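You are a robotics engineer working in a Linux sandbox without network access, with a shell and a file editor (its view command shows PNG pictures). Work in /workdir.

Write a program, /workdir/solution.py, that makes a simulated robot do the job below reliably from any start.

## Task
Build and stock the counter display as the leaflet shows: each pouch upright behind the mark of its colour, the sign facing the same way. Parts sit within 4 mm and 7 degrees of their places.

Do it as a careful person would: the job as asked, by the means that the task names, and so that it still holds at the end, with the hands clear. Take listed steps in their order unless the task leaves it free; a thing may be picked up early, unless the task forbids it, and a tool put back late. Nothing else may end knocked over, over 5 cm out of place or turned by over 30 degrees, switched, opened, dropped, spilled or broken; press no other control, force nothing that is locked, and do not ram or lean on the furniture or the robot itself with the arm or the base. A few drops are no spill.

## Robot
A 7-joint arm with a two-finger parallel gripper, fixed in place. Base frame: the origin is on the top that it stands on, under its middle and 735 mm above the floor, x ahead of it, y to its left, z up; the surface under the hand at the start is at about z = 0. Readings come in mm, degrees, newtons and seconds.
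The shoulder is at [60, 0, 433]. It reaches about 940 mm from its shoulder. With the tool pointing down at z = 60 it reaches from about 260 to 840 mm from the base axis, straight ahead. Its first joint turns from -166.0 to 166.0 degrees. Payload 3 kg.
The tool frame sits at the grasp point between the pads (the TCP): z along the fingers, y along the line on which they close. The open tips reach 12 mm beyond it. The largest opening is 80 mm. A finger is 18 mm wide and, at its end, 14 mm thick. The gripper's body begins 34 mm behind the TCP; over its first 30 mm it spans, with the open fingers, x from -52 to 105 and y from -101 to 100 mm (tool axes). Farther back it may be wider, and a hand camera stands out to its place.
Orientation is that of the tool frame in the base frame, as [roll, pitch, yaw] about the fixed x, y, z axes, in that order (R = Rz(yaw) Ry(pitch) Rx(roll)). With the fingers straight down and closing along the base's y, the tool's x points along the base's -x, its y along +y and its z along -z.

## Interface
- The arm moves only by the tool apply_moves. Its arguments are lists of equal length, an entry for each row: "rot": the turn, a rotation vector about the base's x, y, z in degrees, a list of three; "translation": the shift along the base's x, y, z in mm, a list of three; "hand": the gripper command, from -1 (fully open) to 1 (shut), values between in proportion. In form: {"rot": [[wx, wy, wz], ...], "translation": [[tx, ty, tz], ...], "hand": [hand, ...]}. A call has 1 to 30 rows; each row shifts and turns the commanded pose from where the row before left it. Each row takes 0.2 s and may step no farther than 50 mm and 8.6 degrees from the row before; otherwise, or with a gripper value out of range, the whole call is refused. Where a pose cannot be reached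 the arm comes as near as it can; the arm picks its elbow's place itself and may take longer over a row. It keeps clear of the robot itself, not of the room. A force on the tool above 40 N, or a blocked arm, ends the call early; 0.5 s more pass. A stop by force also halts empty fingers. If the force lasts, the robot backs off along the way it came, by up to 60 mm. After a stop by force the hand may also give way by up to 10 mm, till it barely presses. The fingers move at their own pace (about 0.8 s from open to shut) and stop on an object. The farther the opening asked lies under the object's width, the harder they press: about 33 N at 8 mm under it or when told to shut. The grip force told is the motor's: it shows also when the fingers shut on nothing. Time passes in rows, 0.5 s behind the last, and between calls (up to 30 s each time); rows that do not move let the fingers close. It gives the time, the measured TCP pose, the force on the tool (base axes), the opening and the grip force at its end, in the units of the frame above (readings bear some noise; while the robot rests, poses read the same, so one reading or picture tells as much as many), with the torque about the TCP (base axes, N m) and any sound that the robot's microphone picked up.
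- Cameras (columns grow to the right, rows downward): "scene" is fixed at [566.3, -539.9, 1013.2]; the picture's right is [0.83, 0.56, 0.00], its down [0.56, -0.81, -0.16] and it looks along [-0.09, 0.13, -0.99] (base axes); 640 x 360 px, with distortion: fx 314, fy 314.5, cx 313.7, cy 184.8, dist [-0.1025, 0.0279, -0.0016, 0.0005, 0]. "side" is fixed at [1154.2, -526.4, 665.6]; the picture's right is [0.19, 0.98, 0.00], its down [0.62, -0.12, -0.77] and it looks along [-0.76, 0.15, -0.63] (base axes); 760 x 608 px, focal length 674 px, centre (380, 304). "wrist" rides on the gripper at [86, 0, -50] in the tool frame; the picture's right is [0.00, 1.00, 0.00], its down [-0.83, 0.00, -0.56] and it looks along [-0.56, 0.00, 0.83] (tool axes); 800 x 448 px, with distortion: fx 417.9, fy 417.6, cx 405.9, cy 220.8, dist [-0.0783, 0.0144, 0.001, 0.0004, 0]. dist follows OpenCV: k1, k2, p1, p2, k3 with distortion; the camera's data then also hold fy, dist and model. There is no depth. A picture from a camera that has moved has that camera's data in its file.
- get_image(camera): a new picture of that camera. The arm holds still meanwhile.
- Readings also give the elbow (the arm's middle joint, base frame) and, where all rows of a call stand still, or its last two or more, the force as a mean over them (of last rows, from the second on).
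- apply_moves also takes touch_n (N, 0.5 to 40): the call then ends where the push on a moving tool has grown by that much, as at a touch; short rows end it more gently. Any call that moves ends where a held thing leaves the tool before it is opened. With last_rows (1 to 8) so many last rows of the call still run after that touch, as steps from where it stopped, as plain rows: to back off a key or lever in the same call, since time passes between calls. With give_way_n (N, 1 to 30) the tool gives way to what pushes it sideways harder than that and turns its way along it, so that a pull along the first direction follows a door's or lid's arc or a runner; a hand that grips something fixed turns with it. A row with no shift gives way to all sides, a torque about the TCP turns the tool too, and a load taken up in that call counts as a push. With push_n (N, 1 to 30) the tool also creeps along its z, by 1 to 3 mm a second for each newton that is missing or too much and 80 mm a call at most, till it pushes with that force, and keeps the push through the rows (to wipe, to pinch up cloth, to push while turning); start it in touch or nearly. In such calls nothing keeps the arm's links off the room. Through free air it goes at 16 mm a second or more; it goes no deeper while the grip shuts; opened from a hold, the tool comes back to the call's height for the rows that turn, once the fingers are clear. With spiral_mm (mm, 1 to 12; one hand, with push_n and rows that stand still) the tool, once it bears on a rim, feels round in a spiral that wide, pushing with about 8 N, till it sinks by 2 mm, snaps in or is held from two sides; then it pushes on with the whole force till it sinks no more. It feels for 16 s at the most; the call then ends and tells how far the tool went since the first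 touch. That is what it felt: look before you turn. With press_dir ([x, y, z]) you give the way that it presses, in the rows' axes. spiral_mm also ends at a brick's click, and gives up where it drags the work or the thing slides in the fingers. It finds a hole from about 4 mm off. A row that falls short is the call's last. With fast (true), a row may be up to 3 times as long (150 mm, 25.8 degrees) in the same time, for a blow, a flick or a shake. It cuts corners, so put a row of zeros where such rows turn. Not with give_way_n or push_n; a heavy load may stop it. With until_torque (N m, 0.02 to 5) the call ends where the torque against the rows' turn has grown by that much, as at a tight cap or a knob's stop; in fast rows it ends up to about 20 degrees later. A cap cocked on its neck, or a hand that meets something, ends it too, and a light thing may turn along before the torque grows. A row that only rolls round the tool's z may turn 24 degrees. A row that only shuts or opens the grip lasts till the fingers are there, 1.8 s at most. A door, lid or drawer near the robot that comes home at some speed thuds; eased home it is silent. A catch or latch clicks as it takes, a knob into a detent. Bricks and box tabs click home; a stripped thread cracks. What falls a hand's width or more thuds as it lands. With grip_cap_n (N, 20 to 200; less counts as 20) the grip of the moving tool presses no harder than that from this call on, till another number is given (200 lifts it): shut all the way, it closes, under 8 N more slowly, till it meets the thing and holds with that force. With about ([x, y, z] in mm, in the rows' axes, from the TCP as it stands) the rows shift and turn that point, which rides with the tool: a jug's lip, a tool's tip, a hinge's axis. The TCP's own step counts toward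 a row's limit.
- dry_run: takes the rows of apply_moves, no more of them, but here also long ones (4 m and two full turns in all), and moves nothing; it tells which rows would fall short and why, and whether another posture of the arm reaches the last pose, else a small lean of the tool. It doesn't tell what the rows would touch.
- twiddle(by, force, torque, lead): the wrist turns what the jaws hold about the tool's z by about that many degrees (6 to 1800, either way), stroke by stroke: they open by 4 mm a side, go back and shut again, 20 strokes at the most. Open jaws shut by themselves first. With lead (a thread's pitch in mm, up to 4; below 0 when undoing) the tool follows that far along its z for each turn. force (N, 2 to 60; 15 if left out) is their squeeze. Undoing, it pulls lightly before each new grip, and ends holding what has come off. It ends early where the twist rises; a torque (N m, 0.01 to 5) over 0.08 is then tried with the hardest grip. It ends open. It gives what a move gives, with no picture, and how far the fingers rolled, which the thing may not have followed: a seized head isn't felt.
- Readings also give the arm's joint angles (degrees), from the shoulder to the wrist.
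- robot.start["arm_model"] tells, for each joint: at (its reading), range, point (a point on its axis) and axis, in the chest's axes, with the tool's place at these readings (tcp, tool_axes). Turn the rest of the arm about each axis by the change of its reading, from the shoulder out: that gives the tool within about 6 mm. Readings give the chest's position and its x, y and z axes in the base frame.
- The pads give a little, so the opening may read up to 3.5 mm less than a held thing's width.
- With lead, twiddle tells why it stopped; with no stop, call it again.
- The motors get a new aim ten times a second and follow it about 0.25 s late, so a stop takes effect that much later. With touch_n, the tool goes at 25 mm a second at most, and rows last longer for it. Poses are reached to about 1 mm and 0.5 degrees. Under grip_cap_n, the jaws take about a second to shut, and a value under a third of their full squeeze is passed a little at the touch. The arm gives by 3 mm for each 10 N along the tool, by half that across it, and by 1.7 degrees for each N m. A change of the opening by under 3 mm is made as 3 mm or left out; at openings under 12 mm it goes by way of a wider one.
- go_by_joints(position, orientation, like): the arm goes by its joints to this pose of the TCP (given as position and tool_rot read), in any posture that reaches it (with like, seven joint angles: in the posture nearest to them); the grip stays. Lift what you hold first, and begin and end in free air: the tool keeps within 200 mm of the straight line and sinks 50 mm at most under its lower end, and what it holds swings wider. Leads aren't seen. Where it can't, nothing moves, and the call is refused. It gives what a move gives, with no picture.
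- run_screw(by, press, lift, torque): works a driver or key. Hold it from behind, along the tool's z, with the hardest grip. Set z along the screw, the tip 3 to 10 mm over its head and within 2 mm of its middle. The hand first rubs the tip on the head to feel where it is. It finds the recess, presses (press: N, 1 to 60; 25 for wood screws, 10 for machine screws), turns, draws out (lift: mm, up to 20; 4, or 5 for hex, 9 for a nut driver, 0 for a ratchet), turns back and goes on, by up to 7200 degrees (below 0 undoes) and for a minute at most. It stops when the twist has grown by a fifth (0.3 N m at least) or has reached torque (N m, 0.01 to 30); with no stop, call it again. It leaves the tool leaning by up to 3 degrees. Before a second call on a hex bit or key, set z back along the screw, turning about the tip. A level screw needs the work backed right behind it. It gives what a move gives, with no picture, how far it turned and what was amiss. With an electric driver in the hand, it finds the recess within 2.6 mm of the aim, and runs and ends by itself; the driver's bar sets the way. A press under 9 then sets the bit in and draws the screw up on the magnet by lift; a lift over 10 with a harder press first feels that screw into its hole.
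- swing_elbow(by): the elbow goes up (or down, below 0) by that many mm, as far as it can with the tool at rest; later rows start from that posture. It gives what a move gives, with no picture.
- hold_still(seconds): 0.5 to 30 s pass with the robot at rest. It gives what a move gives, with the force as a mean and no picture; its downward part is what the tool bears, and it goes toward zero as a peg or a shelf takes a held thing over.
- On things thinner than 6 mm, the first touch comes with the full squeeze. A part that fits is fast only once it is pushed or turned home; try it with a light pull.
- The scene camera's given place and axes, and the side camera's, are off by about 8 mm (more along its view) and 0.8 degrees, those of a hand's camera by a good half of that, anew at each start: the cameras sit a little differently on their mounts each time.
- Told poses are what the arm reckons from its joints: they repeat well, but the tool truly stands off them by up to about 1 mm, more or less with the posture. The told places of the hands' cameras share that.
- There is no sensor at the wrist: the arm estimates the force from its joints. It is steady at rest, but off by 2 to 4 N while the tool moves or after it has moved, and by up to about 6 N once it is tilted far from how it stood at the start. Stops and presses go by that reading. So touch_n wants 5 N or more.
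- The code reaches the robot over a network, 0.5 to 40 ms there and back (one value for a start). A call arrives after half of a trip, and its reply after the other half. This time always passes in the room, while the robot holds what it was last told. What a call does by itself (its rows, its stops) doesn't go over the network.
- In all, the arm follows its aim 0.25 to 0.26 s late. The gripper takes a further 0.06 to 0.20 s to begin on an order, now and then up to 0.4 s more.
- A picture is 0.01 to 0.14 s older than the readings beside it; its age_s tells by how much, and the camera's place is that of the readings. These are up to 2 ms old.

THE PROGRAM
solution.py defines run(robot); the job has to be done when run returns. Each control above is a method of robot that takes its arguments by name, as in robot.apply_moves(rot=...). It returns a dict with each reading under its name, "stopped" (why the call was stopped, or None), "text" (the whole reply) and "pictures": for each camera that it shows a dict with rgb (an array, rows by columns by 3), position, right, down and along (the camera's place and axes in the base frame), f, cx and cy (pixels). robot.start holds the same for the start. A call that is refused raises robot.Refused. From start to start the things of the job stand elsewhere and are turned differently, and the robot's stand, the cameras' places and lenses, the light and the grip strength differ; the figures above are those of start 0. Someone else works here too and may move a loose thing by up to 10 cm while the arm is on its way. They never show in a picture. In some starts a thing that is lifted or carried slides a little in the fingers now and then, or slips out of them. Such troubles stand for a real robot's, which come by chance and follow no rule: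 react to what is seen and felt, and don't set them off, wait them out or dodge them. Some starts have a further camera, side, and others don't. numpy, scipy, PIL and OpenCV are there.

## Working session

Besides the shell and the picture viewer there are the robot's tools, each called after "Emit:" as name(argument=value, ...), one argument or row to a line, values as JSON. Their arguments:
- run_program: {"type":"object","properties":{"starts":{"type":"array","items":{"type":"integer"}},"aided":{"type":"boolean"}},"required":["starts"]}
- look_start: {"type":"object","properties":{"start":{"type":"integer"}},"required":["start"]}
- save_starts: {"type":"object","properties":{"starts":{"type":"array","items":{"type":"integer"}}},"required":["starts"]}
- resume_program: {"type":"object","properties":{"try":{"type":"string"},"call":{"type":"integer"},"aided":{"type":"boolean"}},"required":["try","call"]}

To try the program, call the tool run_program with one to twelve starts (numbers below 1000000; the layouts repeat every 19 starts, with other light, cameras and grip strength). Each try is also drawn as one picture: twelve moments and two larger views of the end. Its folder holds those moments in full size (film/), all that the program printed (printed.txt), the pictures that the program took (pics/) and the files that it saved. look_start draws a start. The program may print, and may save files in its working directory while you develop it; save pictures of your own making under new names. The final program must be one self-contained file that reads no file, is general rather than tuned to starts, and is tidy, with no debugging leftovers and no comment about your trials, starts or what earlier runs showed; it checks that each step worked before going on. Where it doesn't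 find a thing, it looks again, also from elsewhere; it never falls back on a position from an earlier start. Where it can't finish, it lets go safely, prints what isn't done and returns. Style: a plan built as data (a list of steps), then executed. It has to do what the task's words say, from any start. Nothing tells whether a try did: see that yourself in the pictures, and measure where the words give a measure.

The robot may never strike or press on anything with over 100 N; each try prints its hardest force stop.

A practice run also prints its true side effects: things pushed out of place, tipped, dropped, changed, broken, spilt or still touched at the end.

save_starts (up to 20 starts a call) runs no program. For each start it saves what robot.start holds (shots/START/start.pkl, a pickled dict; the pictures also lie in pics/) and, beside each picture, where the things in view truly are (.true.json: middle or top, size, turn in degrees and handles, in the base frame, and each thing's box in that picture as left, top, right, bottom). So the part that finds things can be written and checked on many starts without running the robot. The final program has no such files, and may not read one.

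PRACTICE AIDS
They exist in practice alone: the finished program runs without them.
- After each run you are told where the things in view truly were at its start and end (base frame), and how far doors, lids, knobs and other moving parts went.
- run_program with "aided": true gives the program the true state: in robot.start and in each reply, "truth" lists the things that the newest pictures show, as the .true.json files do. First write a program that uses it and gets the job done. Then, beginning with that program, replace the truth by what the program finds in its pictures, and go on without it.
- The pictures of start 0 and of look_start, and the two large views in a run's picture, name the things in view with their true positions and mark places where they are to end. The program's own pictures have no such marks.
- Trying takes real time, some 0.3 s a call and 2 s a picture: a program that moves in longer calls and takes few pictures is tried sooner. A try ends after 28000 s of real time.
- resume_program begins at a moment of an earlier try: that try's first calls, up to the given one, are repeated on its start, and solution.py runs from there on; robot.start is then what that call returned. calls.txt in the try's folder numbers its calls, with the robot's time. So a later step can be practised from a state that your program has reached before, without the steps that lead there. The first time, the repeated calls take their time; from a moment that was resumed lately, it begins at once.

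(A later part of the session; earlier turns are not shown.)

```bash
cd /workdir; cat src/60_job.py
```

```text
# ---------------------------------------------------------------- getting about and looking

ALL_ROUND = np.arange(0, 360, 30)
ASKANCE = np.array([60, -60, 90, -90, 120, -120, 30, -30])


def heading_of(tool):
    return yaw_of(tool @ spin(z=90)) - 90


class Workplace:
    """What is known to stand about and to be in the hand, and the moves and looks that rest on that."""

    def __init__(self, robot):
        self.arm = Arm(robot)
        self.planner = Planner(self.arm.kinematics)
        self.things = []        # the base, the leaflet and all known parts but the held one
        self.base = None
        self.held = None
        self.grasp = None       # how the held part was taken, or where it last slid to
        self.grip = None        # the tool in the frame of the held part, as last seen
        self.grip_seen = False  # whether the last picture showed that

    def others(self, thing):
        return [other for other in self.things if other is not thing]

    def built(self):
        return [thing for thing in self.things if thing.step]

    def loose(self):
        return [thing for thing in self.things if thing.kind in PARTS and not thing.step]

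    def hand(self):
        return Hand(self.grasp.width if self.held else self.arm.asked_opening, self.held, self.grip)

    def move(self, *goals, **options):
        stopped = self.arm.glide(*goals, **options)
        if stopped:
            raise Trouble(f'a move was stopped: {stopped}')

    def rise(self, height=CRUISE):
        path = self.planner.climb(self.arm.aim, self.arm.joints, self.hand(), cloud_of(self.things), height)
        self.move(*[tool for tool, _ in path[1:]])

    def travel(self, goal):
        """To a pose in free air: straight if that is easy, else up, over by the joints, and down."""
        arm, hand, cloud = self.arm, self.hand(), cloud_of(self.things)
        if self.planner.straight(arm.aim, goal, arm.joints, hand, cloud):
            return self.move(goal)
        joints, strain = arm.kinematics.solve([goal])
        if np.isinf(strain[0]):
            raise Trouble('a pose is out of reach')
        steady = self.held and (self.grasp.seat is not None or self.grip_seen)
        low = steady and any(thing.kind is LEAFLET for thing in self.things)
        up, down = self.planner.arch((arm.aim, arm.joints), (goal, joints[0]), hand, cloud, CARRY if low else CRUISE)
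        self.move(*[tool for tool, _ in up[1:]])
        stopped = arm.swing(*down[0])
        if stopped:
            raise Trouble(f'a swing was stopped: {stopped}')
        self.move(*[tool for tool, _ in down[1:]])

    def look(self):
        view = self.arm.look()
        if self.held:
            self.measure_grip(view)
            view.carried = [replace(self.held, pose=view.tool @ inv(self.grip))]
        return view

    def look_at(self, target, distance, headings=ALL_ROUND, count=1, over=0):
        camera = self.arm.told_mount @ spin(x=7, y=22 if self.held else 0)
        tools = self.planner.vantages(target, distance, headings, camera, self.hand(), cloud_of(self.things),
                                      count, over)
        bearing = self.arm.kinematics.bearing(target)
        views = []
        for tool in sorted(tools, key=lambda tool: wrap(bearing - heading_of(tool) + 45)):
            self.travel(tool)
            views.append(self.look())
        return views

    def fit(self, thing, views, doubt=STILL):
        """Fits a thing that is not in the hand; the doubt's x runs along it."""
        place = thing.pose if thing.step or thing.astray else levelled(thing.pose, thing.kind.floor)
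        return fit_edges(views, thing.shape, place, doubt, self.others(thing), thing.kind.axes)

    def holds(self):
        return 0.4 * self.grasp.width < self.arm.opening < self.grasp.width + (3 if self.grasp.width < 7 else 7)

    def measure_grip(self, view):
        """Where the held part sits between the pads: as it was taken, or slid and swung down by its weight.

        Of a pouch, only a sideways offset or a large change can be told.
        """
        kind, taken = self.held.kind, self.grasp.grip
        if not self.holds():
            raise Trouble(f'the {kind.name} has left the hand')
        place = view.tool @ inv(taken)
        hanging = taken @ shift(z=5) @ spin(y=math.degrees(math.atan2(*-view.tool[2, [0, 2]])))
        fit = firm = fit_edges([view], kind.shape, place, FIRM, self.things, taken)
        for doubt in (SLID, SWUNG, TWISTED)[:2 + (self.grasp.seat is None)] if firm.support < 1.1 * kind.sure else ():
            loose = fit_edges([view], kind.shape, place, doubt, self.things, hanging)
            if loose.support > fit.support + 0.15 and loose.count > 0.6 * firm.count:
                fit = loose
        self.grip_seen, grip = fit.good(0.42, 15), inv(fit.pose) @ view.tool
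        if self.grip_seen and kind is POUCH and np.linalg.norm(gap(taken, grip)) < 11:
            self.grip = taken @ shift(y=0.7 * difference(taken, grip)[1])
        elif self.grip_seen:
            self.grip, self.grasp = grip, self.grasp if fit is firm else replace(self.grasp, grip=grip)

    def measure_display(self, views):
        """Corrects the display's pose, and the views' by it.  Where little of the base shows, its parts must."""
        fit = self.fit(self.base, views)
        if fit.good(0.65):
            self.move_display(fit.pose)
            for view in views if len(views) > 1 else ():
                own = self.fit(self.base, [view], REGISTERED)
                view.eye = self.base.pose @ inv(own.pose) @ view.eye if own.good() else view.eye
            return
        fits = [fit] + [self.fit(part, views) for part in self.built() if part.kind is not POUCH]
        if sum(fit.count * (0.55 - fit.support) for fit in fits) > 8:
            raise Trouble('the display is not where it was')

    def move_display(self, place):
        change = place @ inv(self.base.pose)
        for thing in [self.base] + self.built():
            thing.pose = change @ thing.pose


class Scout(Workplace):
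    """Finds the base, the leaflet and the loose parts."""

    def __init__(self, robot):
        super().__init__(robot)
        self.calibrated = False
        self.views = []         # the pictures of the last survey
        self.former = []        # parts as they were last known, before they were to be found anew

    def scan(self, target, distance, headings=ALL_ROUND, count=1, over=CRUISE - 15):
        views = self.look_at(target, distance, headings, count, min(over, 200) if self.held else over)
        self.views += views
        return views

    def overview_hints(self, kinds):
        view = self.arm.overview()
        gaze = apply(view.eye, (0, 0, -view.eye[2, 3] / view.eye[2, 2]))
        found = [guess for kind in kinds for guess in guesses([view], kind, gaze, 510, 5)[:6]]
        return [(score, thing.middle) for score, thing in found] + [(0.1, place) for place in ring(gaze, 200)]

    def find_display(self):
        visited = []
        for _ in range(5):
            headings = ALL_ROUND
            if self.base and not visited:
                lead = self.base.middle
                headings = yaw_of(self.base.pose) + 90 + np.array([0, 25, -25, 50, -50, 75, -75])
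            else:
                lead = next_lead(self.overview_hints([BASE]), visited)
            visited.append(lead)
            views = self.scan(lead, 440, np.roll(headings, 4 * len(visited) - 4))
            if views and self.spot_display(views, lead) and self.pin_display():
                return
        raise Trouble('the base is not to be found')

    def spot_display(self, views, centre):
        kind = replace(BASE, colourings=(self.base.colours,)) if self.calibrated else BASE
        candidates = [guess for _, guess in guesses(views, kind, centre, 240, 4)[:4]] + [self.base] * self.calibrated
        fits = []
        for guess in candidates:
            parts = [replace(part, pose=guess.pose @ inv(self.base.pose) @ part.pose) for part in self.built()]
            fits.append((fit_edges(views, BASE.shape, guess.pose, ROUGH, parts), guess))
        fit, guess = max(fits, key=lambda fit: fit[0].support, default=(Fit(None), None))
        if not fit.good(0.52 if self.calibrated else 0.6, 60):
            return False
        if self.base is None:
            self.base = guess
            self.things.append(guess)
        self.base.colours = guess.colours
        self.move_display(fit.pose)
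        return True

    def pin_display(self):
        """Measures the base closely.  The first time, it also shows how the hand camera sits on its mount."""
        arm = self.arm
        if self.calibrated:
            fit = self.fit(self.base, self.scan(self.base.middle, 350, count=2, over=190), (3, 3, 0.6, 0.3, 0.3, 1))
            if fit.good(0.52):
                self.move_display(fit.pose)
            return fit.good(0.52)
        views = self.scan(self.base.middle, 310, count=6, over=190)
        mount, place, quality = calibrate(views, BASE.shape, self.base.pose, arm.mount)
        if len(views) > 2 and quality > 0.8:
            arm.mount, self.base.pose, self.calibrated = mount, place, True
            for view in self.views:
                view.eye = view.told @ mount
            arm.counter_tint = counter_tint(views, self.base)
            for view in self.views:
                view.counter_tint = arm.counter_tint
        return self.calibrated

    def colours_for(self, step):
        return step.kind.colourings[0] if step.mark is None else (self.base.colours[step.mark],) * 3

    def missing(self):
        """How many parts of each kind and colouring are not known."""
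        return (Counter((step.kind, self.colours_for(step)) for step in PLAN)
                - Counter((thing.kind, thing.colours) for thing in self.things))

    def find_parts(self):
        visited = []
        while self.missing() and len(visited) < 9:
            kinds = [kind for kind in PARTS if any(kind is wanted for wanted, _ in self.missing())]
            hints = [(0.7 if thing.astray else 1.0, thing.middle) for thing in self.former if thing.kind in kinds]
            if len(visited) > 3 or not hints:
                hunches = self.overview_hints(kind for kind in kinds if kind is not SIDE)
                hunches += [(0.35, thing.middle) for thing in self.loose()]
                hunches += [(0.2, place) for place in ring(self.base.middle, 280)]
                hints += [hunch for hunch in hunches if 140 < math.dist(hunch[1], self.base.middle) < 480]
                hints += [(0.3, self.base.middle)] * (len(visited) > 3)
            lead = next_lead(hints, visited)
            views = self.scan(lead, 420, ALL_ROUND + 15 * len(visited), count=3)
            visited.append(lead)
            if views and not self.spot_standing(views, kinds, lead) and (self.former or len(visited) > 3):
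                self.spot_fallen(views, kinds, lead)

    def admit(self, part, views):
        """Takes note of a part that has been found.  A sign must also show which way it faces."""
        if part.kind is SIGN:
            part.pose = facing(views, part, self.things)
        if part.pose is not None and self.missing()[part.kind, part.colours]:
            self.things.append(part)

    def spot_standing(self, views, kinds, centre):
        found = []
        for kind in kinds:
            count = sum(count for (wanted, _), count in self.missing().items() if wanted is kind)
            found += identify(views, kind, centre, self.things + found, count)
        for part in found:
            others = self.things + [other for other in found if other is not part]
            level = levelled(part.pose, part.kind.floor)
            fit, upended = (fit_edges(views, part.shape, place, STILL, others, part.kind.axes)
                            for place in (level, level @ shift(z=2 * part.shape.middle[2]) @ spin(x=180)))
            part.pose = fit.pose
            if part.kind.proved(fit, -0.06) and fit.count > 50 and fit.support > upended.support - 0.02:
                self.admit(part, views)
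        return any(part in self.things for part in found)

    def spot_fallen(self, views, kinds, centre):
        for kind, colours in sorted(self.missing().elements(), key=lambda wanted: kinds.index(wanted[0])):
            fit = find_astray(views, kind, colours[0], centre, self.things)
            if fit:
                standing = tilt_of(fit.pose) < 4 and abs(fit.pose[2, 3] - kind.floor) < 2.5
                self.admit(Thing(kind, fit.pose, colours, astray=not standing), views)

    def find_leaflet(self):
        former = [thing for thing in self.things if thing.kind is LEAFLET]
        rest = [thing for thing in self.things if thing not in former]
        leaflet = leaflet_in(self.views, self.base.middle, rest)
        self.things = rest + ([leaflet] if leaflet else former)

    def forget(self, parts):
        self.former += parts
        self.things = [thing for thing in self.things if thing not in parts]

    def survey(self):
        """Finds all anew; with a part in the hand, only the display."""
        self.rise()
        if self.held:
            return self.find_display()
        self.views = []
        self.find_display()
        self.forget(self.loose())
        self.find_parts()
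        self.find_leaflet()
        self.former = self.former if self.missing() else []

    def ground(self):
        """Points on the counter, and how far each is from anything that was not seen to be bare counter."""
        grid = plane_grid(self.base.middle, 520, 10)
        values, seen = coloured(self.views, 'counter', grid, self.things)
        bare = ((values > 0.2).sum(0) > 0.6 * seen.sum(0)) & (seen.sum(0) > 1)
        for part in self.loose():
            skin = apply(part.pose, part.shape.skin)
            if skin[:, 2].min() < 3 and part.astray:
                bare |= cKDTree(skin[:, :2]).query(grid[..., :2])[0] < 10
        labels = cv2.connectedComponents(cv2.medianBlur(bare.astype(np.uint8), 3), connectivity=4)[1]
        counter = np.isin(labels, labels[np.linalg.norm(grid - self.base.middle, axis=2) < 150]) & (labels > 0)
        return grid.reshape(-1, 3), 10 * cv2.distanceTransform(counter.astype(np.uint8), cv2.DIST_L2, 3).ravel()


# ---------------------------------------------------------------- the job

class Job(Scout):
    def __init__(self, robot):
        super().__init__(robot)
        self.tried = defaultdict(list)  # for each step, the grips with which it has been begun
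        self.misses = 0                 # how often in a row a part was not got
        self.troubled = None            # the part that was in the hand at the last setback
        self.reviewed = False           # whether the whole display has been checked since it last changed

    def select(self, parts, step):
        """One of the parts and the grasp for it, or None.  The back row gets the pouches that are harder to take."""
        options = [(part, self.planner.choose(part, step, self.base.pose, self.others(part), self.tried[step]))
< truncated lines 304-312 >
...e):
            group = [part for part in parts if part.astray == astray]
            choice = self.select(group, step)
            for part in group if astray and (not choice or self.misses > 1) else ():
                stroke = self.planner.drag(part, step, self.base.pose, self.others(part), self.ground())
                if stroke:
                    return self.draw_clear(part, *stroke)
            if choice:
                return self.take(*choice, step)
        raise Trouble(f'no {step.kind.name} can be taken' if parts else f'no {step.kind.name} is to be found')

    def draw_clear(self, part, start, end):
        arm, self.misses = self.arm, 0
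        arm.grip(0)
        self.travel(shift(z=40) @ start)
        if arm.glide(shift(z=-8) @ start, pace=3, touch_n=TOUCH) and (arm.tool - start)[2, 3] < 8:
            arm.glide(shift(z=-1.5) @ arm.aim)
            arm.glide(shift(*(end - start)[:3, 3]) @ arm.aim, pace=5, touch_n=2 * TOUCH)
            part.pose = shift(*(arm.tool - start)[:2, 3]) @ part.pose
        self.move(shift(z=40) @ arm.aim, pace=10)
        self.survey()

    def locate(self, part, views, doubt):
        fit = self.fit(part, views, doubt)
        if not (fit.good(part.kind.sure - 0.12, 10) if doubt is ACROSS else part.kind.proved(fit, 0.08)):
            raise Trouble(f'the {part.kind.name} is not where it was')
        part.pose = fit.pose

    def take(self, part, grasp, step):
        arm = self.arm
        if abs(arm.asked_opening - grasp.ajar) > 1:
            arm.grip(grasp.ajar)
        if not part.step:
            headings = ALL_ROUND if part.astray else heading_of(grasp.pick(part.pose)) + ASKANCE
            views = self.look_at(part.middle, 150 + part.shape.radius, headings, count=2 + part.astray)
            self.locate(part, views, ADRIFT if part.astray else STILL)
        self.tried[step].append(grasp.grip)
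        self.misses += 1
        self.travel(grasp.pick(part.pose, grasp.depth + 18))
        if grasp.seat is not None:
            self.locate(part, [self.look()], ACROSS)
        goal = grasp.pick(part.pose)
        self.move(grasp.pick(part.pose, grasp.depth + 4))
        if grasp.seat is None:
            arm.trim(grasp.pick(part.pose, grasp.depth + 4))
        stopped = arm.glide(goal, pace=4, touch_n=TOUCH)
        short = difference(arm.tool, goal)[2] if stopped else 0.0
        if short > grasp.spare + 1:
            self.move(grasp.pick(part.pose, grasp.depth + 18), pace=10)
            raise Trouble(f'the fingers met something at the {part.kind.name}')
        if not stopped and grasp.seat is not None:
            arm.trim(goal)
        arm.grip(0)
        self.things.remove(part)
        self.held, self.grasp = part, replace(grasp, grip=grasp.grip @ shift(z=-short))
        self.grip, part.step, part.seated = self.grasp.grip, None, None
        if not self.holds():
            raise Trouble(f'the fingers did not get the {part.kind.name}')
        self.move(shift(z=22) @ arm.aim, pace=5)
        self.look()
        self.misses = 0

    def release(self, opening, retreat):
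        part, self.held = self.held, None
        self.things.append(part)
        self.arm.grip(opening)
        self.move(retreat, pace=10)

    def lower(self, floor):
        """Lowers the held part till it bears, which is to be with the tool at about some height, and lets it go."""
        arm, part, touched = self.arm, self.held, np.inf
        for _ in range(4):
            stopped = arm.glide(shift(z=floor - 16 - arm.tool[2, 3]) @ arm.aim, pace=1.5, touch_n=TOUCH)
            if stopped and (arm.tool[2, 3] < floor + 3.5 or arm.tool[2, 3] > touched - 2):
                break
            touched = arm.tool[2, 3] if stopped else np.inf
        else:
            raise Trouble(f'the {part.kind.name} finds no footing')
        part.pose, part.astray = arm.tool @ inv(self.grip), True
        self.move(shift(z=1.5) @ arm.aim)
        part.pose = grounded(part.kind, laid(part.kind, part.pose))
        self.release(self.grasp.ajar, arm.aim @ shift(z=-50))

    def set_down(self, step):
        """Stands the held part on bare counter, where it can be taken anew."""
        self.rise(CARRY)
        self.look()
        place = self.planner.park(self.held, self.grip, self.grasp.ajar, step, self.base.pose, self.things, self.ground())
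        if place is None:
            raise Trouble(f'there is no room to set the {self.held.kind.name} down')
        self.travel(shift(z=35) @ place @ self.grip)
        self.look()
        self.move(shift(z=10) @ place @ self.grip, pace=8)
        self.arm.trim(shift(z=10) @ place @ self.grip)
        self.lower((place @ self.grip)[2, 3])

    def sink(self):
        self.lower(self.arm.tool[2, 3] - self.hand().lowest(self.arm.tool))

    def tool_for(self, place):
        """The tool's pose with the held part at a pose in the base's frame."""
        return self.base.pose @ place @ self.grip

    def height_over(self, place):
        return (self.arm.tool - self.tool_for(place))[2, 3]

    def sight(self):
        """Measures the held part and the display in one picture.  Returns the part's pose in the base's frame."""
        view = self.look()
        if not self.grip_seen and self.held.kind is not POUCH:
            raise Trouble(f'the {self.held.kind.name} is not in the hand as it was')
        self.measure_display([view])
        return inv(self.base.pose) @ view.tool @ inv(self.grip)

    def feel(self, *places, touch=TOUCH):
        """Moves the held part slowly through poses in the base's frame.  False if it meets something."""
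        lag = self.arm.aim @ inv(self.arm.tool)
        return not self.arm.glide(*[lag @ self.tool_for(place) for place in places], pace=2, touch_n=touch)

    def hover(self, place, lead, keen=(0, 0, 0)):
        self.move(self.tool_for(place), pace=6)
        self.arm.trim(self.tool_for(place), apply(inv(self.grip), lead), self.base.pose[:3, :3] @ keen)

    def slot_in(self, seat, entry, hop):
        """A side has next to no play, so its back corner goes in first and is drawn to the slot's end.

        The slot's inner wall has a gap, so the front is splayed toward the outer wall, which guides it.
        """
        corner, (aside, beyond, splay) = shift(y=53), hop

        def tilted(y, z, tilt=0, splay=0):
            return shift(aside, y, entry + z) @ seat @ corner @ spin(-tilt, 0, np.sign(seat[0, 3]) * splay) @ inv(corner)

        self.hover(tilted(-2.5, 1.5, 5, splay), corner[:3, 3], keen=(1, 0, 0))
        if self.feel(tilted(-2.5, -4.5, 5, splay)) or self.height_over(tilted(-2.5, -2.5, 5)) < 0:
            self.feel(tilted(beyond, -4.5, 4, splay), tilted(beyond + 0.3, -4.5, 1, splay / 2), tilted(0.8, -7),
                      tilted(0.3, -entry - 2), touch=TOUCH + 2)

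    def tip_in(self, seat, entry, hop):
        """The step block's ends don't show while it is held, so one goes in well short and makes room for the other."""
        end = math.copysign(1, hop[0])
        corner = (90.3 * end, 0, 0)

        def tilted(x, z, tilt):
            return shift(x * end, 0, entry + z) @ seat @ shift(*corner) @ spin(y=tilt * end) @ inv(shift(*corner))

        self.hover(tilted(-6, 3, 4), corner)
        self.feel(tilted(-6, -7, 4), tilted(2.5, -7, 4), tilted(2.5, -7, 0), tilted(0, -10, 0))

    def set_in(self, step, seat, height, hop):
        """Straight down.  No notch guides a pouch, so it is lined up once more while it still hangs free."""
        x, y = hop[0] + step.berth * (height > 0.9 * step.entry), hop[1]
        self.hover(shift(x, y, height) @ seat, (0, 0, 0))
        end = shift(*np.clip(hop, -1, 1), 3 if step.kind is POUCH else -1.5) @ seat
        free = self.feel(*[shift(x, y, height - 13) @ seat] * int(height > 17), end)
        over = self.height_over(seat) + (0 if free else 3)
        if step.kind is POUCH and over < step.kind.slack + 2:
            self.arm.trim(self.tool_for(shift(z=over) @ seat), apply(inv(self.grip), POUCH.shape.middle))
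            self.feel(shift(z=-0.7) @ seat)

    def seat(self, step):
        """Puts the held part into its seat and lets it go."""
        part = self.held
        options = self.planner.seatable([replace(self.grasp, grip=self.grip)], step, self.base.pose,
                                        cloud_of(self.things), least=0.3)
        if not options:
            raise Trouble(f'the {part.kind.name} cannot be seated as it is held')
        grasp = min(options, key=lambda option: option.cost)
        aside = shift(y=-85) if step.kind is STEP else shift(x=step.berth)
        self.travel(self.tool_for(aside @ shift(z=CARRY - step.seat[2]) @ grasp.seat))
        self.sight()
        self.move(self.tool_for(aside @ shift(z=step.entry + 9) @ grasp.seat), pace=20)
        self.sight()
        height = step.entry + 4
        for hop in step.kind.hops:
            if gap(self.grip, grasp.grip)[1] > 9:
                raise Trouble(f'the {part.kind.name} has turned in the hand')
            if step.kind is SIDE:
                self.slot_in(grasp.seat, step.entry, hop)
            elif step.kind is STEP and height > step.entry:
                self.tip_in(grasp.seat, step.entry, hop)
            else:
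                self.set_in(step, grasp.seat, height, hop)
            place = self.sight()
            short = np.abs(apply(place, part.shape.corners) - apply(grasp.seat, part.shape.corners))[:, 2].max()
            if short < step.kind.slack:
                part.pose = levelled(self.base.pose @ place, self.base.pose[2, 3] + step.seat[2])
                part.step, part.astray, self.reviewed = step, False, False
                return self.release(step.kind.ajar, shift(z=step.kind.depth + 12) @ self.arm.aim)
            height = step.entry + 3 if step.kind is SIDE else short + 6
            self.move(shift(z=max(0, grasp.seat[2, 3] + height - place[2, 3])) @ self.arm.aim, pace=6)
        raise Trouble(f'the {step.name} will not go in')

    def judge(self, part, views, tolerance, width=1.0):
        """Measures a part in the display."""
        turn = 180 * round(yaw_of(inv(self.base.pose) @ part.pose) / 180)
        goal = self.base.pose @ shift(*part.step.seat) @ spin(z=turn)
        fit = fit_edges(views, part.shape, part.pose, width * np.array(part.kind.play), self.others(part))
        part.seated = None
        if fit.count > 15 and part.kind.proved(fit, 0.1):
            middle = shift(*part.shape.middle)
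            x, y, z, *turn = difference(goal @ middle, fit.pose @ middle)
            part.pose = fit.pose
            part.seated = bool(math.hypot(x, y) < tolerance and abs(z) < 3 and np.linalg.norm(turn) < 5.5)

    def inspect(self, part, tolerance):
        """Checks that a part sits as it should, with a second, fuller look if it seems not to."""
        headings, views = heading_of(self.arm.aim) + ASKANCE, []
        for width in (1.0, 2.5):
            views += self.look_at(part.middle, 270, ALL_ROUND if views else headings, count=2 + bool(views))
            self.measure_display(views)
            self.judge(part, views, tolerance, width)
            if part.seated:
                return
        if part.seated is None:
            self.forget([part])
            raise Trouble(f'the {part.step.name} is not to be seen in its place')
        print(f'Setback: the {part.step.name} does not sit as it should')

    def review(self):
        """Checks the display, all but what the rails have shut in; what is in doubt counts as not done."""
        views = self.look_at(apply(self.base.pose, (0, 0, 80)), 330, count=3)
        self.measure_display(views)
        shut_in = (SIDE, STEP) if any(part.kind is RAIL for part in self.built()) else ()
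        for part in self.built():
            if part.seated and part.kind not in shut_in:
                self.judge(part, views, 3.5)
                part.seated = part.seated or None
        self.reviewed = True

    def placed(self, step):
        return next((part for part in self.built() if part.step is step), None)

    def perform(self, step):
        """Takes a step one stage on: a stray is stood up, any other part is seated and checked."""
        if not self.held and (not self.placed(step) or self.placed(step).seated is False):
            self.fetch(step)
        if self.held:
            (self.set_down if self.grasp.seat is None else self.seat)(step)
        if self.placed(step):
            self.inspect(self.placed(step), 2.7 if len(self.tried[step]) < 2 else 3.5)

    def check_hand(self):
        """Opens a hand that has lost its part, and notes where that was."""
        if self.held and not self.holds():
            part, self.held, self.reviewed = self.held, None, False
            part.pose, part.astray = shift(*self.arm.tool[:2, 3]) @ inv(shift(*part.shape.middle)), True
            self.former.append(part)
            self.arm.grip(13)

    def recover(self, step):
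        """Looks all over anew.  A part that gives trouble twice in one hold is set down."""
        self.check_hand()
        twice, self.troubled = self.held and self.held is self.troubled, self.held
        self.survey()
        if twice:
            self.set_down(step)
        if self.built() and not self.held and not self.reviewed:
            self.review()

    def undone(self):
        return [step for step in PLAN if not any(part.step is step and part.seated for part in self.things)]

    def note_setback(self, trouble):
        print(f'Setback: {trouble}')
        self.arm.aim = self.arm.tool

    def work(self):
        stages, unsure = Counter(), True
        while self.undone() or not self.reviewed:
            step = (self.undone() or PLAN[-1:])[0]
            stages[step] += 1
            if stages[step] > 22:
                return
            try:
                if unsure:
                    self.recover(step)
                elif self.undone():
                    self.perform(step)
                else:
                    self.review()
                unsure = False
            except (Trouble, self.arm.robot.Refused) as trouble:
                self.note_setback(trouble)
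                unsure = True

    def withdraw(self):
        """Leaves the hand empty and clear of all.  A part that can't be set down is lowered where it is."""
        for let_go in (lambda: self.set_down(self.undone()[0]), self.sink, None):
            try:
                self.check_hand()
                if self.held and let_go:
                    let_go()
                self.rise()
                return
            except (Trouble, self.arm.robot.Refused) as trouble:
                self.note_setback(trouble)

    def run(self):
        self.work()
        self.withdraw()
        undone = ', '.join(step.name for step in self.undone())
        print(f'Not done: {undone}' if undone else 'The display is done.')


def run(robot):
    Job(robot).run()
```

```bash
cd /workdir; sed -n 300,316p src/60_job.py; cat src/00_head.py src/25_kinds.py src/30_arm.py
```

```text
    def select(self, parts, step):
        """One of the parts and the grasp for it, or None.  The back row gets the pouches that are harder to take."""
        options = [(part, self.planner.choose(part, step, self.base.pose, self.others(part), self.tried[step]))
                   for part in parts]
        sense = -1 if step.kind is POUCH and not self.tried[step] else 1
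        return min((option for option in options if option[1]), key=lambda option: sense * option[1].cost, default=None)

    def fetch(self, step):
        """Takes a part for a step, a stray first.  A stray that gives no hold is drawn elsewhere."""
        parts = [part for part in self.built() if part.step is step] or [
            part for part in self.loose() if part.kind is step.kind and part.colours == self.colours_for(step)]
        for astray in (True, False):
            group = [part for part in parts if part.astray == astray]
            choice = self.select(group, step)
            for part in group if astray and (not choice or self.misses > 1) else ():
                stroke = self.planner.drag(part, step, self.base.pose, self.others(part), self.ground())
"""Builds and stocks the counter display.  Lengths are in mm, angles in degrees, forces in N."""
import math
from collections import Counter, defaultdict
from dataclasses import dataclass, replace
from functools import cached_property, lru_cache
from itertools import islice, permutations, product

import cv2
import numpy as np
from numpy.linalg import inv
from scipy.optimize import least_squares
from scipy.spatial import ConvexHull, cKDTree
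from scipy.spatial.transform import Rotation

SIDE_X = 95.2
MARK_X = (-59.1, 0.0, 59.1)
EDGE_NOISE = 0.5
PITCHES = (0, -8, 8, -15, 15, -22, 22, -29, 29, -36, 36, -43, 43)
LEANS = (0, 5, -5, 10, -10)
TOUCH = 7.0
FLAT = 14.0         # the cost of laying a part down, after which it has to be stood up yet
CARRY = 205.0       # a part that is carried so high clears all but the leaflet and the sign
CRUISE = 300.0      # nothing on the counter, the leaflet included, is this tall
COLOURS = {         # hue, its tolerance, and the purity from which a colour counts
    'red': (2, 14, 0.48), 'yellow': (45, 13, 0.57), 'green': (122, 40, 0.3),
    'pink': (335, 19, 0.35), 'blue': (217, 28, 0.38),
}
TINTS = {           # log(red / green) and log(green / blue) over those of the counter, and their tolerances
    'counter': (0, 0, 0.06, 0.085), 'paper': (-0.12, -0.15, 0.08, 0.09), 'card': (0.07, 0.25, 0.11, 0.17),
}
FLAVOURS = ('green', 'yellow', 'red')


# ---------------------------------------------------------------- the kit and the plan

@dataclass(frozen=True, eq=False)
class Kind:
    name: str
    shape: Shape
    patches: tuple = ()         # level cuts (x, y, half length, half width, z) in which its colour shows
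    colourings: tuple = ()      # the colours that those patches may have
    floor: float = 6.0          # the height at which it stands at first
    sure: float = 0.68          # the share of its edges that proves it to be there
    holds: tuple = ()           # places (x, y) on its upper edge where it may be held, the best first
    depth: float = 0.0          # how far under that edge the fingertips may go
    heading: float = 0.0        # of the hand, in the part's frame, for pads flat on its faces
    thickness: float = 5.5      # the opening when it is held there
    ajar: float = 13.0          # the opening with which the fingers go round it
    reversible: bool = False    # it may go in either way round
    hops: tuple = ()            # offsets (x, y) for each try at putting it in; a side's also hold its splay
    slack: float = 10.0         # it counts as home if it stops no farther over its seat
    play: tuple = (1.5, 1.5, 1.5, 1.5, 1, 1)    # the doubt of its pose once it is let go there
    spans: tuple = ()           # where it may be pinched if it has fallen: (x, y, z, axis, width)
    stances: tuple = ()         # how it may be set down: (cost, turn about x, turn about y)

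    @property
    def axes(self):
        """A pose in its middle, with x along it."""
        return shift(*self.shape.middle) @ spin(z=self.heading)

    def proved(self, fit, allowance=0.0):
        return fit.support > self.sure - allowance and fit.ends > 0.75 * self.sure - allowance / 2


def both_ways(*places, y=0):
    return ((0, y), *[(sign * x, y) for x in places for sign in (1, -1)])


def plain(*colours):
    return tuple((colour,) * 3 for colour in colours)


def board_spans(height):
    return tuple((x, 0, height / 2, axis, width) for axis, width in ((2, height), (1, 6))
                 for x in (0, 35, -35, 70, -70, 104, -104))


NUDGES = ((0, 0), (0, 0), (2.5, 0.8), (-2.5, -0.8), (2.5, -0.8), (-2.5, 0.8), (6, 0), (-6, 0), (11, 0), (-11, 0))
BOARD_STANCES = ((0, 0, 0), (3, 0, 90), (3, 0, -90), (FLAT, 90, 0), (FLAT, -90, 0))
BASE = Kind('base', base_shape(), tuple((x, -55, 25, 7, 24.6) for x in MARK_X), tuple(permutations(FLAVOURS)),
            floor=0.0)
SIDE = Kind('side', side_shape(), ((0, 0, 3, 51, 30), (0, 21, 3, 30, 75), (0, 40, 3, 12, 125)), plain('card'),
            holds=tuple((0, y) for y in (42, 34, 24, 12, 4)), depth=34, heading=90, slack=6,
            hops=((0, 2.3, 0.9), (0, 2.3, 0.9), (0.35, 3, 1.2), (-0.35, 2.3, 0.9), (0, 3, 1.2)),
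            spans=((0, 42, 150, 1, 22), (0, -46, 28, 2, 56),
                   *[(0, y, z, 0, 6) for y, z in ((42, 140), (44, 85), (44, 10), (0, 10), (-44, 20), (2, 85))]),
            stances=((0, 0, 0), (3, -90, 0), (FLAT, 0, 90), (FLAT, 0, -90)))
STEP = Kind('step block', step_shape(), ((0, 0, 89, 17, 46), (0, 16, 89, 3, 60)), plain('blue'),
            holds=both_ways(12, 24, 32, 38, y=16), depth=12, slack=5,
            hops=((0, 0), (0, 0), (-0.1, 0), (0, 0.8), (-0.1, -0.8), (0, 1.5), (0, -1.5)),
            spans=tuple((x, *span) for x in (0, 35, -35, 70, -70) for span in (
                (-10, 24, 2, 48), (16, 30.9, 2, 61.8), (0, 10, 1, 37.6), (0, 38, 1, 37.6))),
            stances=BOARD_STANCES)
RAIL = Kind('rail', board_shape(36), ((0, 0, 108, 3, 34), (0, 0, 108, 3, 24)), plain('pink'),
            holds=both_ways(8, 16, 24, 34), depth=24, reversible=True, hops=NUDGES,
            spans=board_spans(36), stances=BOARD_STANCES)
SIGN = Kind('sign', board_shape(68), ((0, 0, 108, 3, 66), (0, 0, 108, 3, 54)), plain('yellow'),
            holds=both_ways(8, 16, 24), depth=30, hops=NUDGES, spans=board_spans(68), stances=BOARD_STANCES)
POUCH = Kind('pouch', pouch_shape(), ((0, 0, 21, 3, 76), (0, 0, 21, 7, 64)), plain(*FLAVOURS), sure=0.38,
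             holds=both_ways(6, 12), depth=11, thickness=1.1, ajar=9, reversible=True, play=(2.5, 1.5, 0.8, 0.4, 0.4, 1),
             hops=((0, 0), (0, 0), (0, 1.5), (0, -1.5), (2, 0), (-2, 0), (0, 2.5), (0, -2.5)),
             spans=((0, 0, 54, 0, 55), (0, 0, 44, 0, 55), (0, 0, 25, 0, 55), (0, 0, 46, 1, 21), (0, 0, 20, 1, 21)),
             stances=((0, 0, 0), (0.5, 8, 0), (0.5, -8, 0), (5, 0, 90), (5, 0, -90), (FLAT, 90, 0), (FLAT, -90, 0)))
LEAFLET = Kind('leaflet', leaflet_shape(9), floor=0.0)
MARK = Kind('mark', Shape([box((-28, 28), (-66.5, -45), (0, 25))]))
PARTS = (SIGN, RAIL, SIDE, POUCH, STEP)
STANCES = (spin(), spin(y=90), spin(y=-90), spin(x=90), spin(x=-90), spin(x=180))


@dataclass(frozen=True)
class Step:
    name: str
    kind: Kind
    seat: tuple         # the middle of the part's foot, in the base's frame
    entry: float        # the height over the seat at which the part first comes between others
    mark: int = None    # the colour mark that a pouch stands behind
    berth: float = 0.0  # how far it keeps along x from its neighbour on the way in
    drops: range = range(1)     # how far over its seat it may be let go


def row_of_pouches(row, y, z, drops):
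    return [Step(f'{row} {place} pouch', POUCH, (MARK_X[mark], y, z), 92, mark, 2 * (mark - 1), drops)
            for mark, place in ((1, 'middle'), (0, 'left'), (2, 'right'))]


PLAN = [
    Step('left side', SIDE, (-SIDE_X, 0, 10), 14),
    Step('right side', SIDE, (SIDE_X, 0, 10), 14),
    Step('step block', STEP, (0, 8, 16), 126),
    Step('front rail', RAIL, (0, -40, 30), 36),
    Step('middle rail', RAIL, (0, -8, 70), 36),
    Step('back rail', RAIL, (0, 24, 105.2), 36),
    *row_of_pouches('back', 8.3, 64, drops=range(1)),
    *row_of_pouches('front', -24.3, 24, drops=range(15)),
    Step('sign', SIGN, (0, 40, 142), 36),
]


@dataclass(eq=False)
class Thing:
    kind: Kind
    pose: np.ndarray
    colours: tuple = None
    step: Step = None       # the step that has put it into the display
    seated: bool = None     # whether it sits there as it should; None till that is seen
    astray: bool = False    # it does not stand upright on its tray

    @property
    def shape(self):
        return self.kind.shape

    @property
    def middle(self):
        return apply(self.pose, self.shape.middle)

    def showing(self, colour):
        """What there is of a colour on it, as a list of things."""
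        if self.kind is BASE and colour in FLAVOURS:
            return [Thing(MARK, self.pose @ shift(x=MARK_X[self.colours.index(colour)]))]
        return [self] * (self.kind is LEAFLET or colour == ('card' if self.kind is BASE else self.colours[0]))

    def depths_in(self, other):
        """How deep each point of its skin lies inside another thing."""
        return -other.shape.distance(apply(inv(other.pose) @ self.pose, self.shape.skin))

    def overlaps(self, other):
        return (self.depths_in(other) > -2).mean() > 0.08

    def pierces(self, other):
        return other.kind is not LEAFLET and (self.depths_in(other) > 2.5).mean() > 0.04


# ---------------------------------------------------------------- the arm

class Trouble(Exception):
    """Something went otherwise than planned; the step is begun anew."""


class Kinematics:
    """The arm's chain, for choosing postures with the elbow up and the joints off their stops."""

    def __init__(self, start):
        model = start['arm_model']
        axes, origin = np.array(start['chest axes'], float).T, np.array(start['chest position'], float)
        self.at = np.array(model['at'], float)
        self.low, self.high = np.array(model['range'], float).T
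        self.points = np.array(model['point']) @ axes.T + origin
        self.axes = np.array([unit(axes @ axis) for axis in model['axis']])
        self.tool = pose(axes @ np.array(model['tool_axes']).T, axes @ model['tcp'] + origin)
        self.shoulder = self.points[0]

    def bearing(self, places):
        away = np.asarray(places)[..., :2] - self.shoulder[:2]
        return np.degrees(np.arctan2(away[..., 1], away[..., 0]))

    def forward(self, joints):
        """Tool poses, and each joint's point and axis, for rows of joint angles."""
        chain = np.tile(np.eye(4), (len(joints), 1, 1))
        points, axes = [], []
        for point, axis, angle in zip(self.points, self.axes, np.radians(joints - self.at).T):
            points.append(chain[:, :3, :3] @ point + chain[:, :3, 3])
            axes.append(chain[:, :3, :3] @ axis)
            twist = np.zeros((4, 4))
            twist[:3, :3], twist[:3, 3] = np.cross(np.eye(3), axis), np.cross(point, axis)
            chain = chain @ (np.eye(4) + np.multiply.outer(np.sin(angle), twist)
                             + np.multiply.outer(1 - np.cos(angle), twist @ twist))
        return chain @ self.tool, np.stack(points, 1), np.stack(axes, 1)

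    def solve(self, poses, seeds=None):
        """Joint angles for each tool pose, and how strained each posture is (inf if out of reach)."""
        poses = np.asarray(poses)
        if seeds is not None:
            return self.descend(poses, np.array(seeds, float))
        bearing = self.bearing(poses[:, :3, 3])
        heading = np.degrees(np.arctan2(poses[:, 1, 1], poses[:, 0, 1])) - 90
        middle = (self.low[6] + self.high[6]) / 2
        seeds = np.tile([0., 25, 0, 115, 0, 40, 0], (len(poses), 1))
        seeds[:, 0], seeds[:, 6] = bearing, middle + wrap(bearing - heading - middle)
        joints, strain = self.descend(poses, seeds.copy())
        hard = np.flatnonzero((strain > 5) & (joints[:, 3] > 100))
        for swing in (-30, 30) if len(hard) else ():
            other, other_strain = self.descend(poses[hard], seeds[hard] + [-swing, 0, swing, 0, 0, 0, 0])
            better = other_strain < strain[hard]
            joints[hard[better]], strain[hard[better]] = other[better], other_strain[better]
        return joints, strain

    def descend(self, poses, joints):
        upright = np.array([0, 0, 1, 0, 0, 0, 0])
        margin = np.array([12, 12, 12, 6, 12, 8, 14])
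        for count in range(28):
            tools, points, axes = self.forward(joints)
            turn = Rotation.from_matrix(poses[:, :3, :3] @ tools[:, :3, :3].transpose(0, 2, 1)).as_rotvec()
            error = np.hstack([poses[:, :3, 3] - tools[:, :3, 3], 300 * turn])
            jacobian = np.radians(np.concatenate([np.cross(axes, tools[:, None, :3, 3] - points), 300 * axes], 2))
            over = joints - np.clip(joints, self.low + margin, self.high - margin)
            ease = 0.01 if count < 23 else 0.0
            damping = 0.02 + ease * (60 * (over != 0) + upright)
            normal = jacobian @ jacobian.transpose(0, 2, 1) + damping[:, :, None] * np.eye(7)
            pull = (jacobian @ error[:, :, None])[:, :, 0] - ease * (60 * over + upright * joints)
            step = np.linalg.solve(normal, pull[:, :, None])[:, :, 0]
            joints += step * np.minimum(1, 20 / (np.abs(step).max(1, keepdims=True) + 1e-9))
        slack = np.minimum(joints - self.low, self.high - joints)
        out = np.radians(self.bearing(poses[:, :3, 3]))
        elbow = points[:, 3] - self.shoulder
        aside = np.abs(elbow[:, 1] * np.cos(out) - elbow[:, 0] * np.sin(out))
        behind = np.maximum(0, -elbow[:, 0] * np.cos(out) - elbow[:, 1] * np.sin(out))
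        strain = (aside / 80) ** 2 + (behind / 70) ** 2 + (np.maximum(0, 55 - joints[:, 3]) / 10) ** 2
        strain += (np.maximum(0, np.abs(joints[:, 4]) - 55) / 30) ** 2
        strain += 6 * (np.maximum(0, 1 - slack / (2 * margin)) ** 2).sum(1)
        reached = (np.linalg.norm(error, axis=1) < 0.5) & (slack.min(1) > 1.5) & (joints[:, 3] > 32)
        natural = (aside < 160) & (behind < 130) & (np.abs(joints[:, 4]) < 115)
        return joints, np.where(reached & natural, strain, np.inf)


def between(start, end, share):
    turn = Rotation.from_matrix(end[:3, :3] @ start[:3, :3].T).as_rotvec() * share
    return pose(Rotation.from_rotvec(turn).as_matrix() @ start[:3, :3], start[:3, 3] + share * (end - start)[:3, 3])


def gap(start, end):
    """The distance and the angle between two poses."""
    step = difference(start, end)
    return np.linalg.norm(step[:3]), np.linalg.norm(step[3:])


class Arm:
    """The robot's controls, with the commanded pose (aim) and the measured one (tool) kept up to date."""

    def __init__(self, robot):
        self.robot = robot
        self.kinematics = Kinematics(robot.start)
        self.note(robot.start)
        self.aim = self.tool
        self.asked_opening = min(self.opening, 80.0)
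        self.told_mount = inv(self.tool) @ View(robot.start['pictures']['wrist']).told
        self.mount = np.eye(4)
        self.counter_tint = None

    def note(self, reading):
        self.reading = reading
        self.tool = pose(Rotation.from_euler('xyz', reading['tool_rot'], degrees=True).as_matrix(), reading['position'])
        self.joints = np.array(reading['joint angles'], float)
        self.opening = reading['opening']
        stopped = reading['stopped'] or ('a pose is out of reach' if 'out of reach' in reading['text'] else None)
        if stopped:
            self.aim = self.tool
        return stopped

    def arrival(self):
        """None if the tool has come to its aim."""
        length, angle = gap(self.aim, self.tool)
        return None if length < 6 and angle < 4 else 'the arm fell short'

    def glide(self, *goals, pace=30.0, **options):
        """Straight moves through the goals at pace mm a row.  Returns why they were stopped, or None."""
        rows = []
        for goal in goals:
            length, angle = gap(self.aim, goal)
            count = max(1, math.ceil(length / pace), math.ceil(angle / min(8.0, pace / 2)))
            turn = Rotation.from_matrix(goal[:3, :3] @ self.aim[:3, :3].T).as_rotvec(degrees=True)
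            rows += [((turn / count).tolist(), ((goal - self.aim)[:3, 3] / count).tolist())] * count
            self.aim = goal
        for first in range(0, len(rows), 30):
            turns, shifts = map(list, zip(*rows[first:first + 30]))
            hand = [1 - self.asked_opening / 40] * len(turns)
            stopped = self.note(self.robot.apply_moves(rot=turns, translation=shifts, hand=hand, **options))
            if stopped:
                return stopped
        return self.arrival()

    def swing(self, goal, joints, splits=2):
        """A move by joints to a chosen posture, in parts if need be.  Returns why it was stopped, or None."""
        angles = Rotation.from_matrix(goal[:3, :3]).as_euler('xyz', degrees=True)
        try:
            reading = self.robot.go_by_joints(position=goal[:3, 3].tolist(), orientation=angles.tolist(),
                                              like=joints.tolist())
        except self.robot.Refused as refusal:
            halfway = (self.joints + joints) / 2
            via = self.kinematics.forward(halfway[None])[0][0]
            via[2, 3] = max(via[2, 3], min(self.aim[2, 3], goal[2, 3]))
            if not splits:
                return str(refusal)
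            return self.swing(via, halfway, splits - 1) or self.swing(goal, joints, splits - 1)
        self.aim = goal
        return self.note(reading) or self.arrival()

    def trim(self, goal, lead=(0, 0, 0), keen=(0, 0, 0)):
        """Brings a point in the tool's frame to its place at the goal, most exactly in the direction keen.

        The joints move in small jerks, so that may take some tries; they stick too much for a finer turn.
        It gives up where something holds the tool back.
        """
        for _ in range(12):
            miss = apply(goal, lead) - apply(self.tool, lead)
            if gap(self.tool, goal)[1] > 0.6:
                stopped = self.glide(goal @ inv(self.tool) @ self.aim)
            elif np.linalg.norm(miss * (1, 1, 0.6)) > 0.7 or abs(miss @ keen) > 0.2:
                stopped = self.glide(shift(*0.6 * miss) @ self.aim)
            else:
                return
            if stopped or gap(self.aim, self.tool)[0] > 3.5:
                return

    def grip(self, opening):
        self.asked_opening = float(opening)
        return self.glide(self.aim)

    def rest(self, seconds=0.5):
        self.note(self.robot.hold_still(seconds=seconds))

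    def look(self):
        """A picture from the hand camera, taken at rest."""
        self.rest()
        view = View(self.robot.get_image(camera='wrist')['pictures']['wrist'])
        view.eye = view.told @ self.mount
        view.tool, view.opening, view.counter_tint = self.tool, self.opening, self.counter_tint
        return view

    def overview(self):
        return View(self.robot.get_image(camera='scene')['pictures']['scene'])
```

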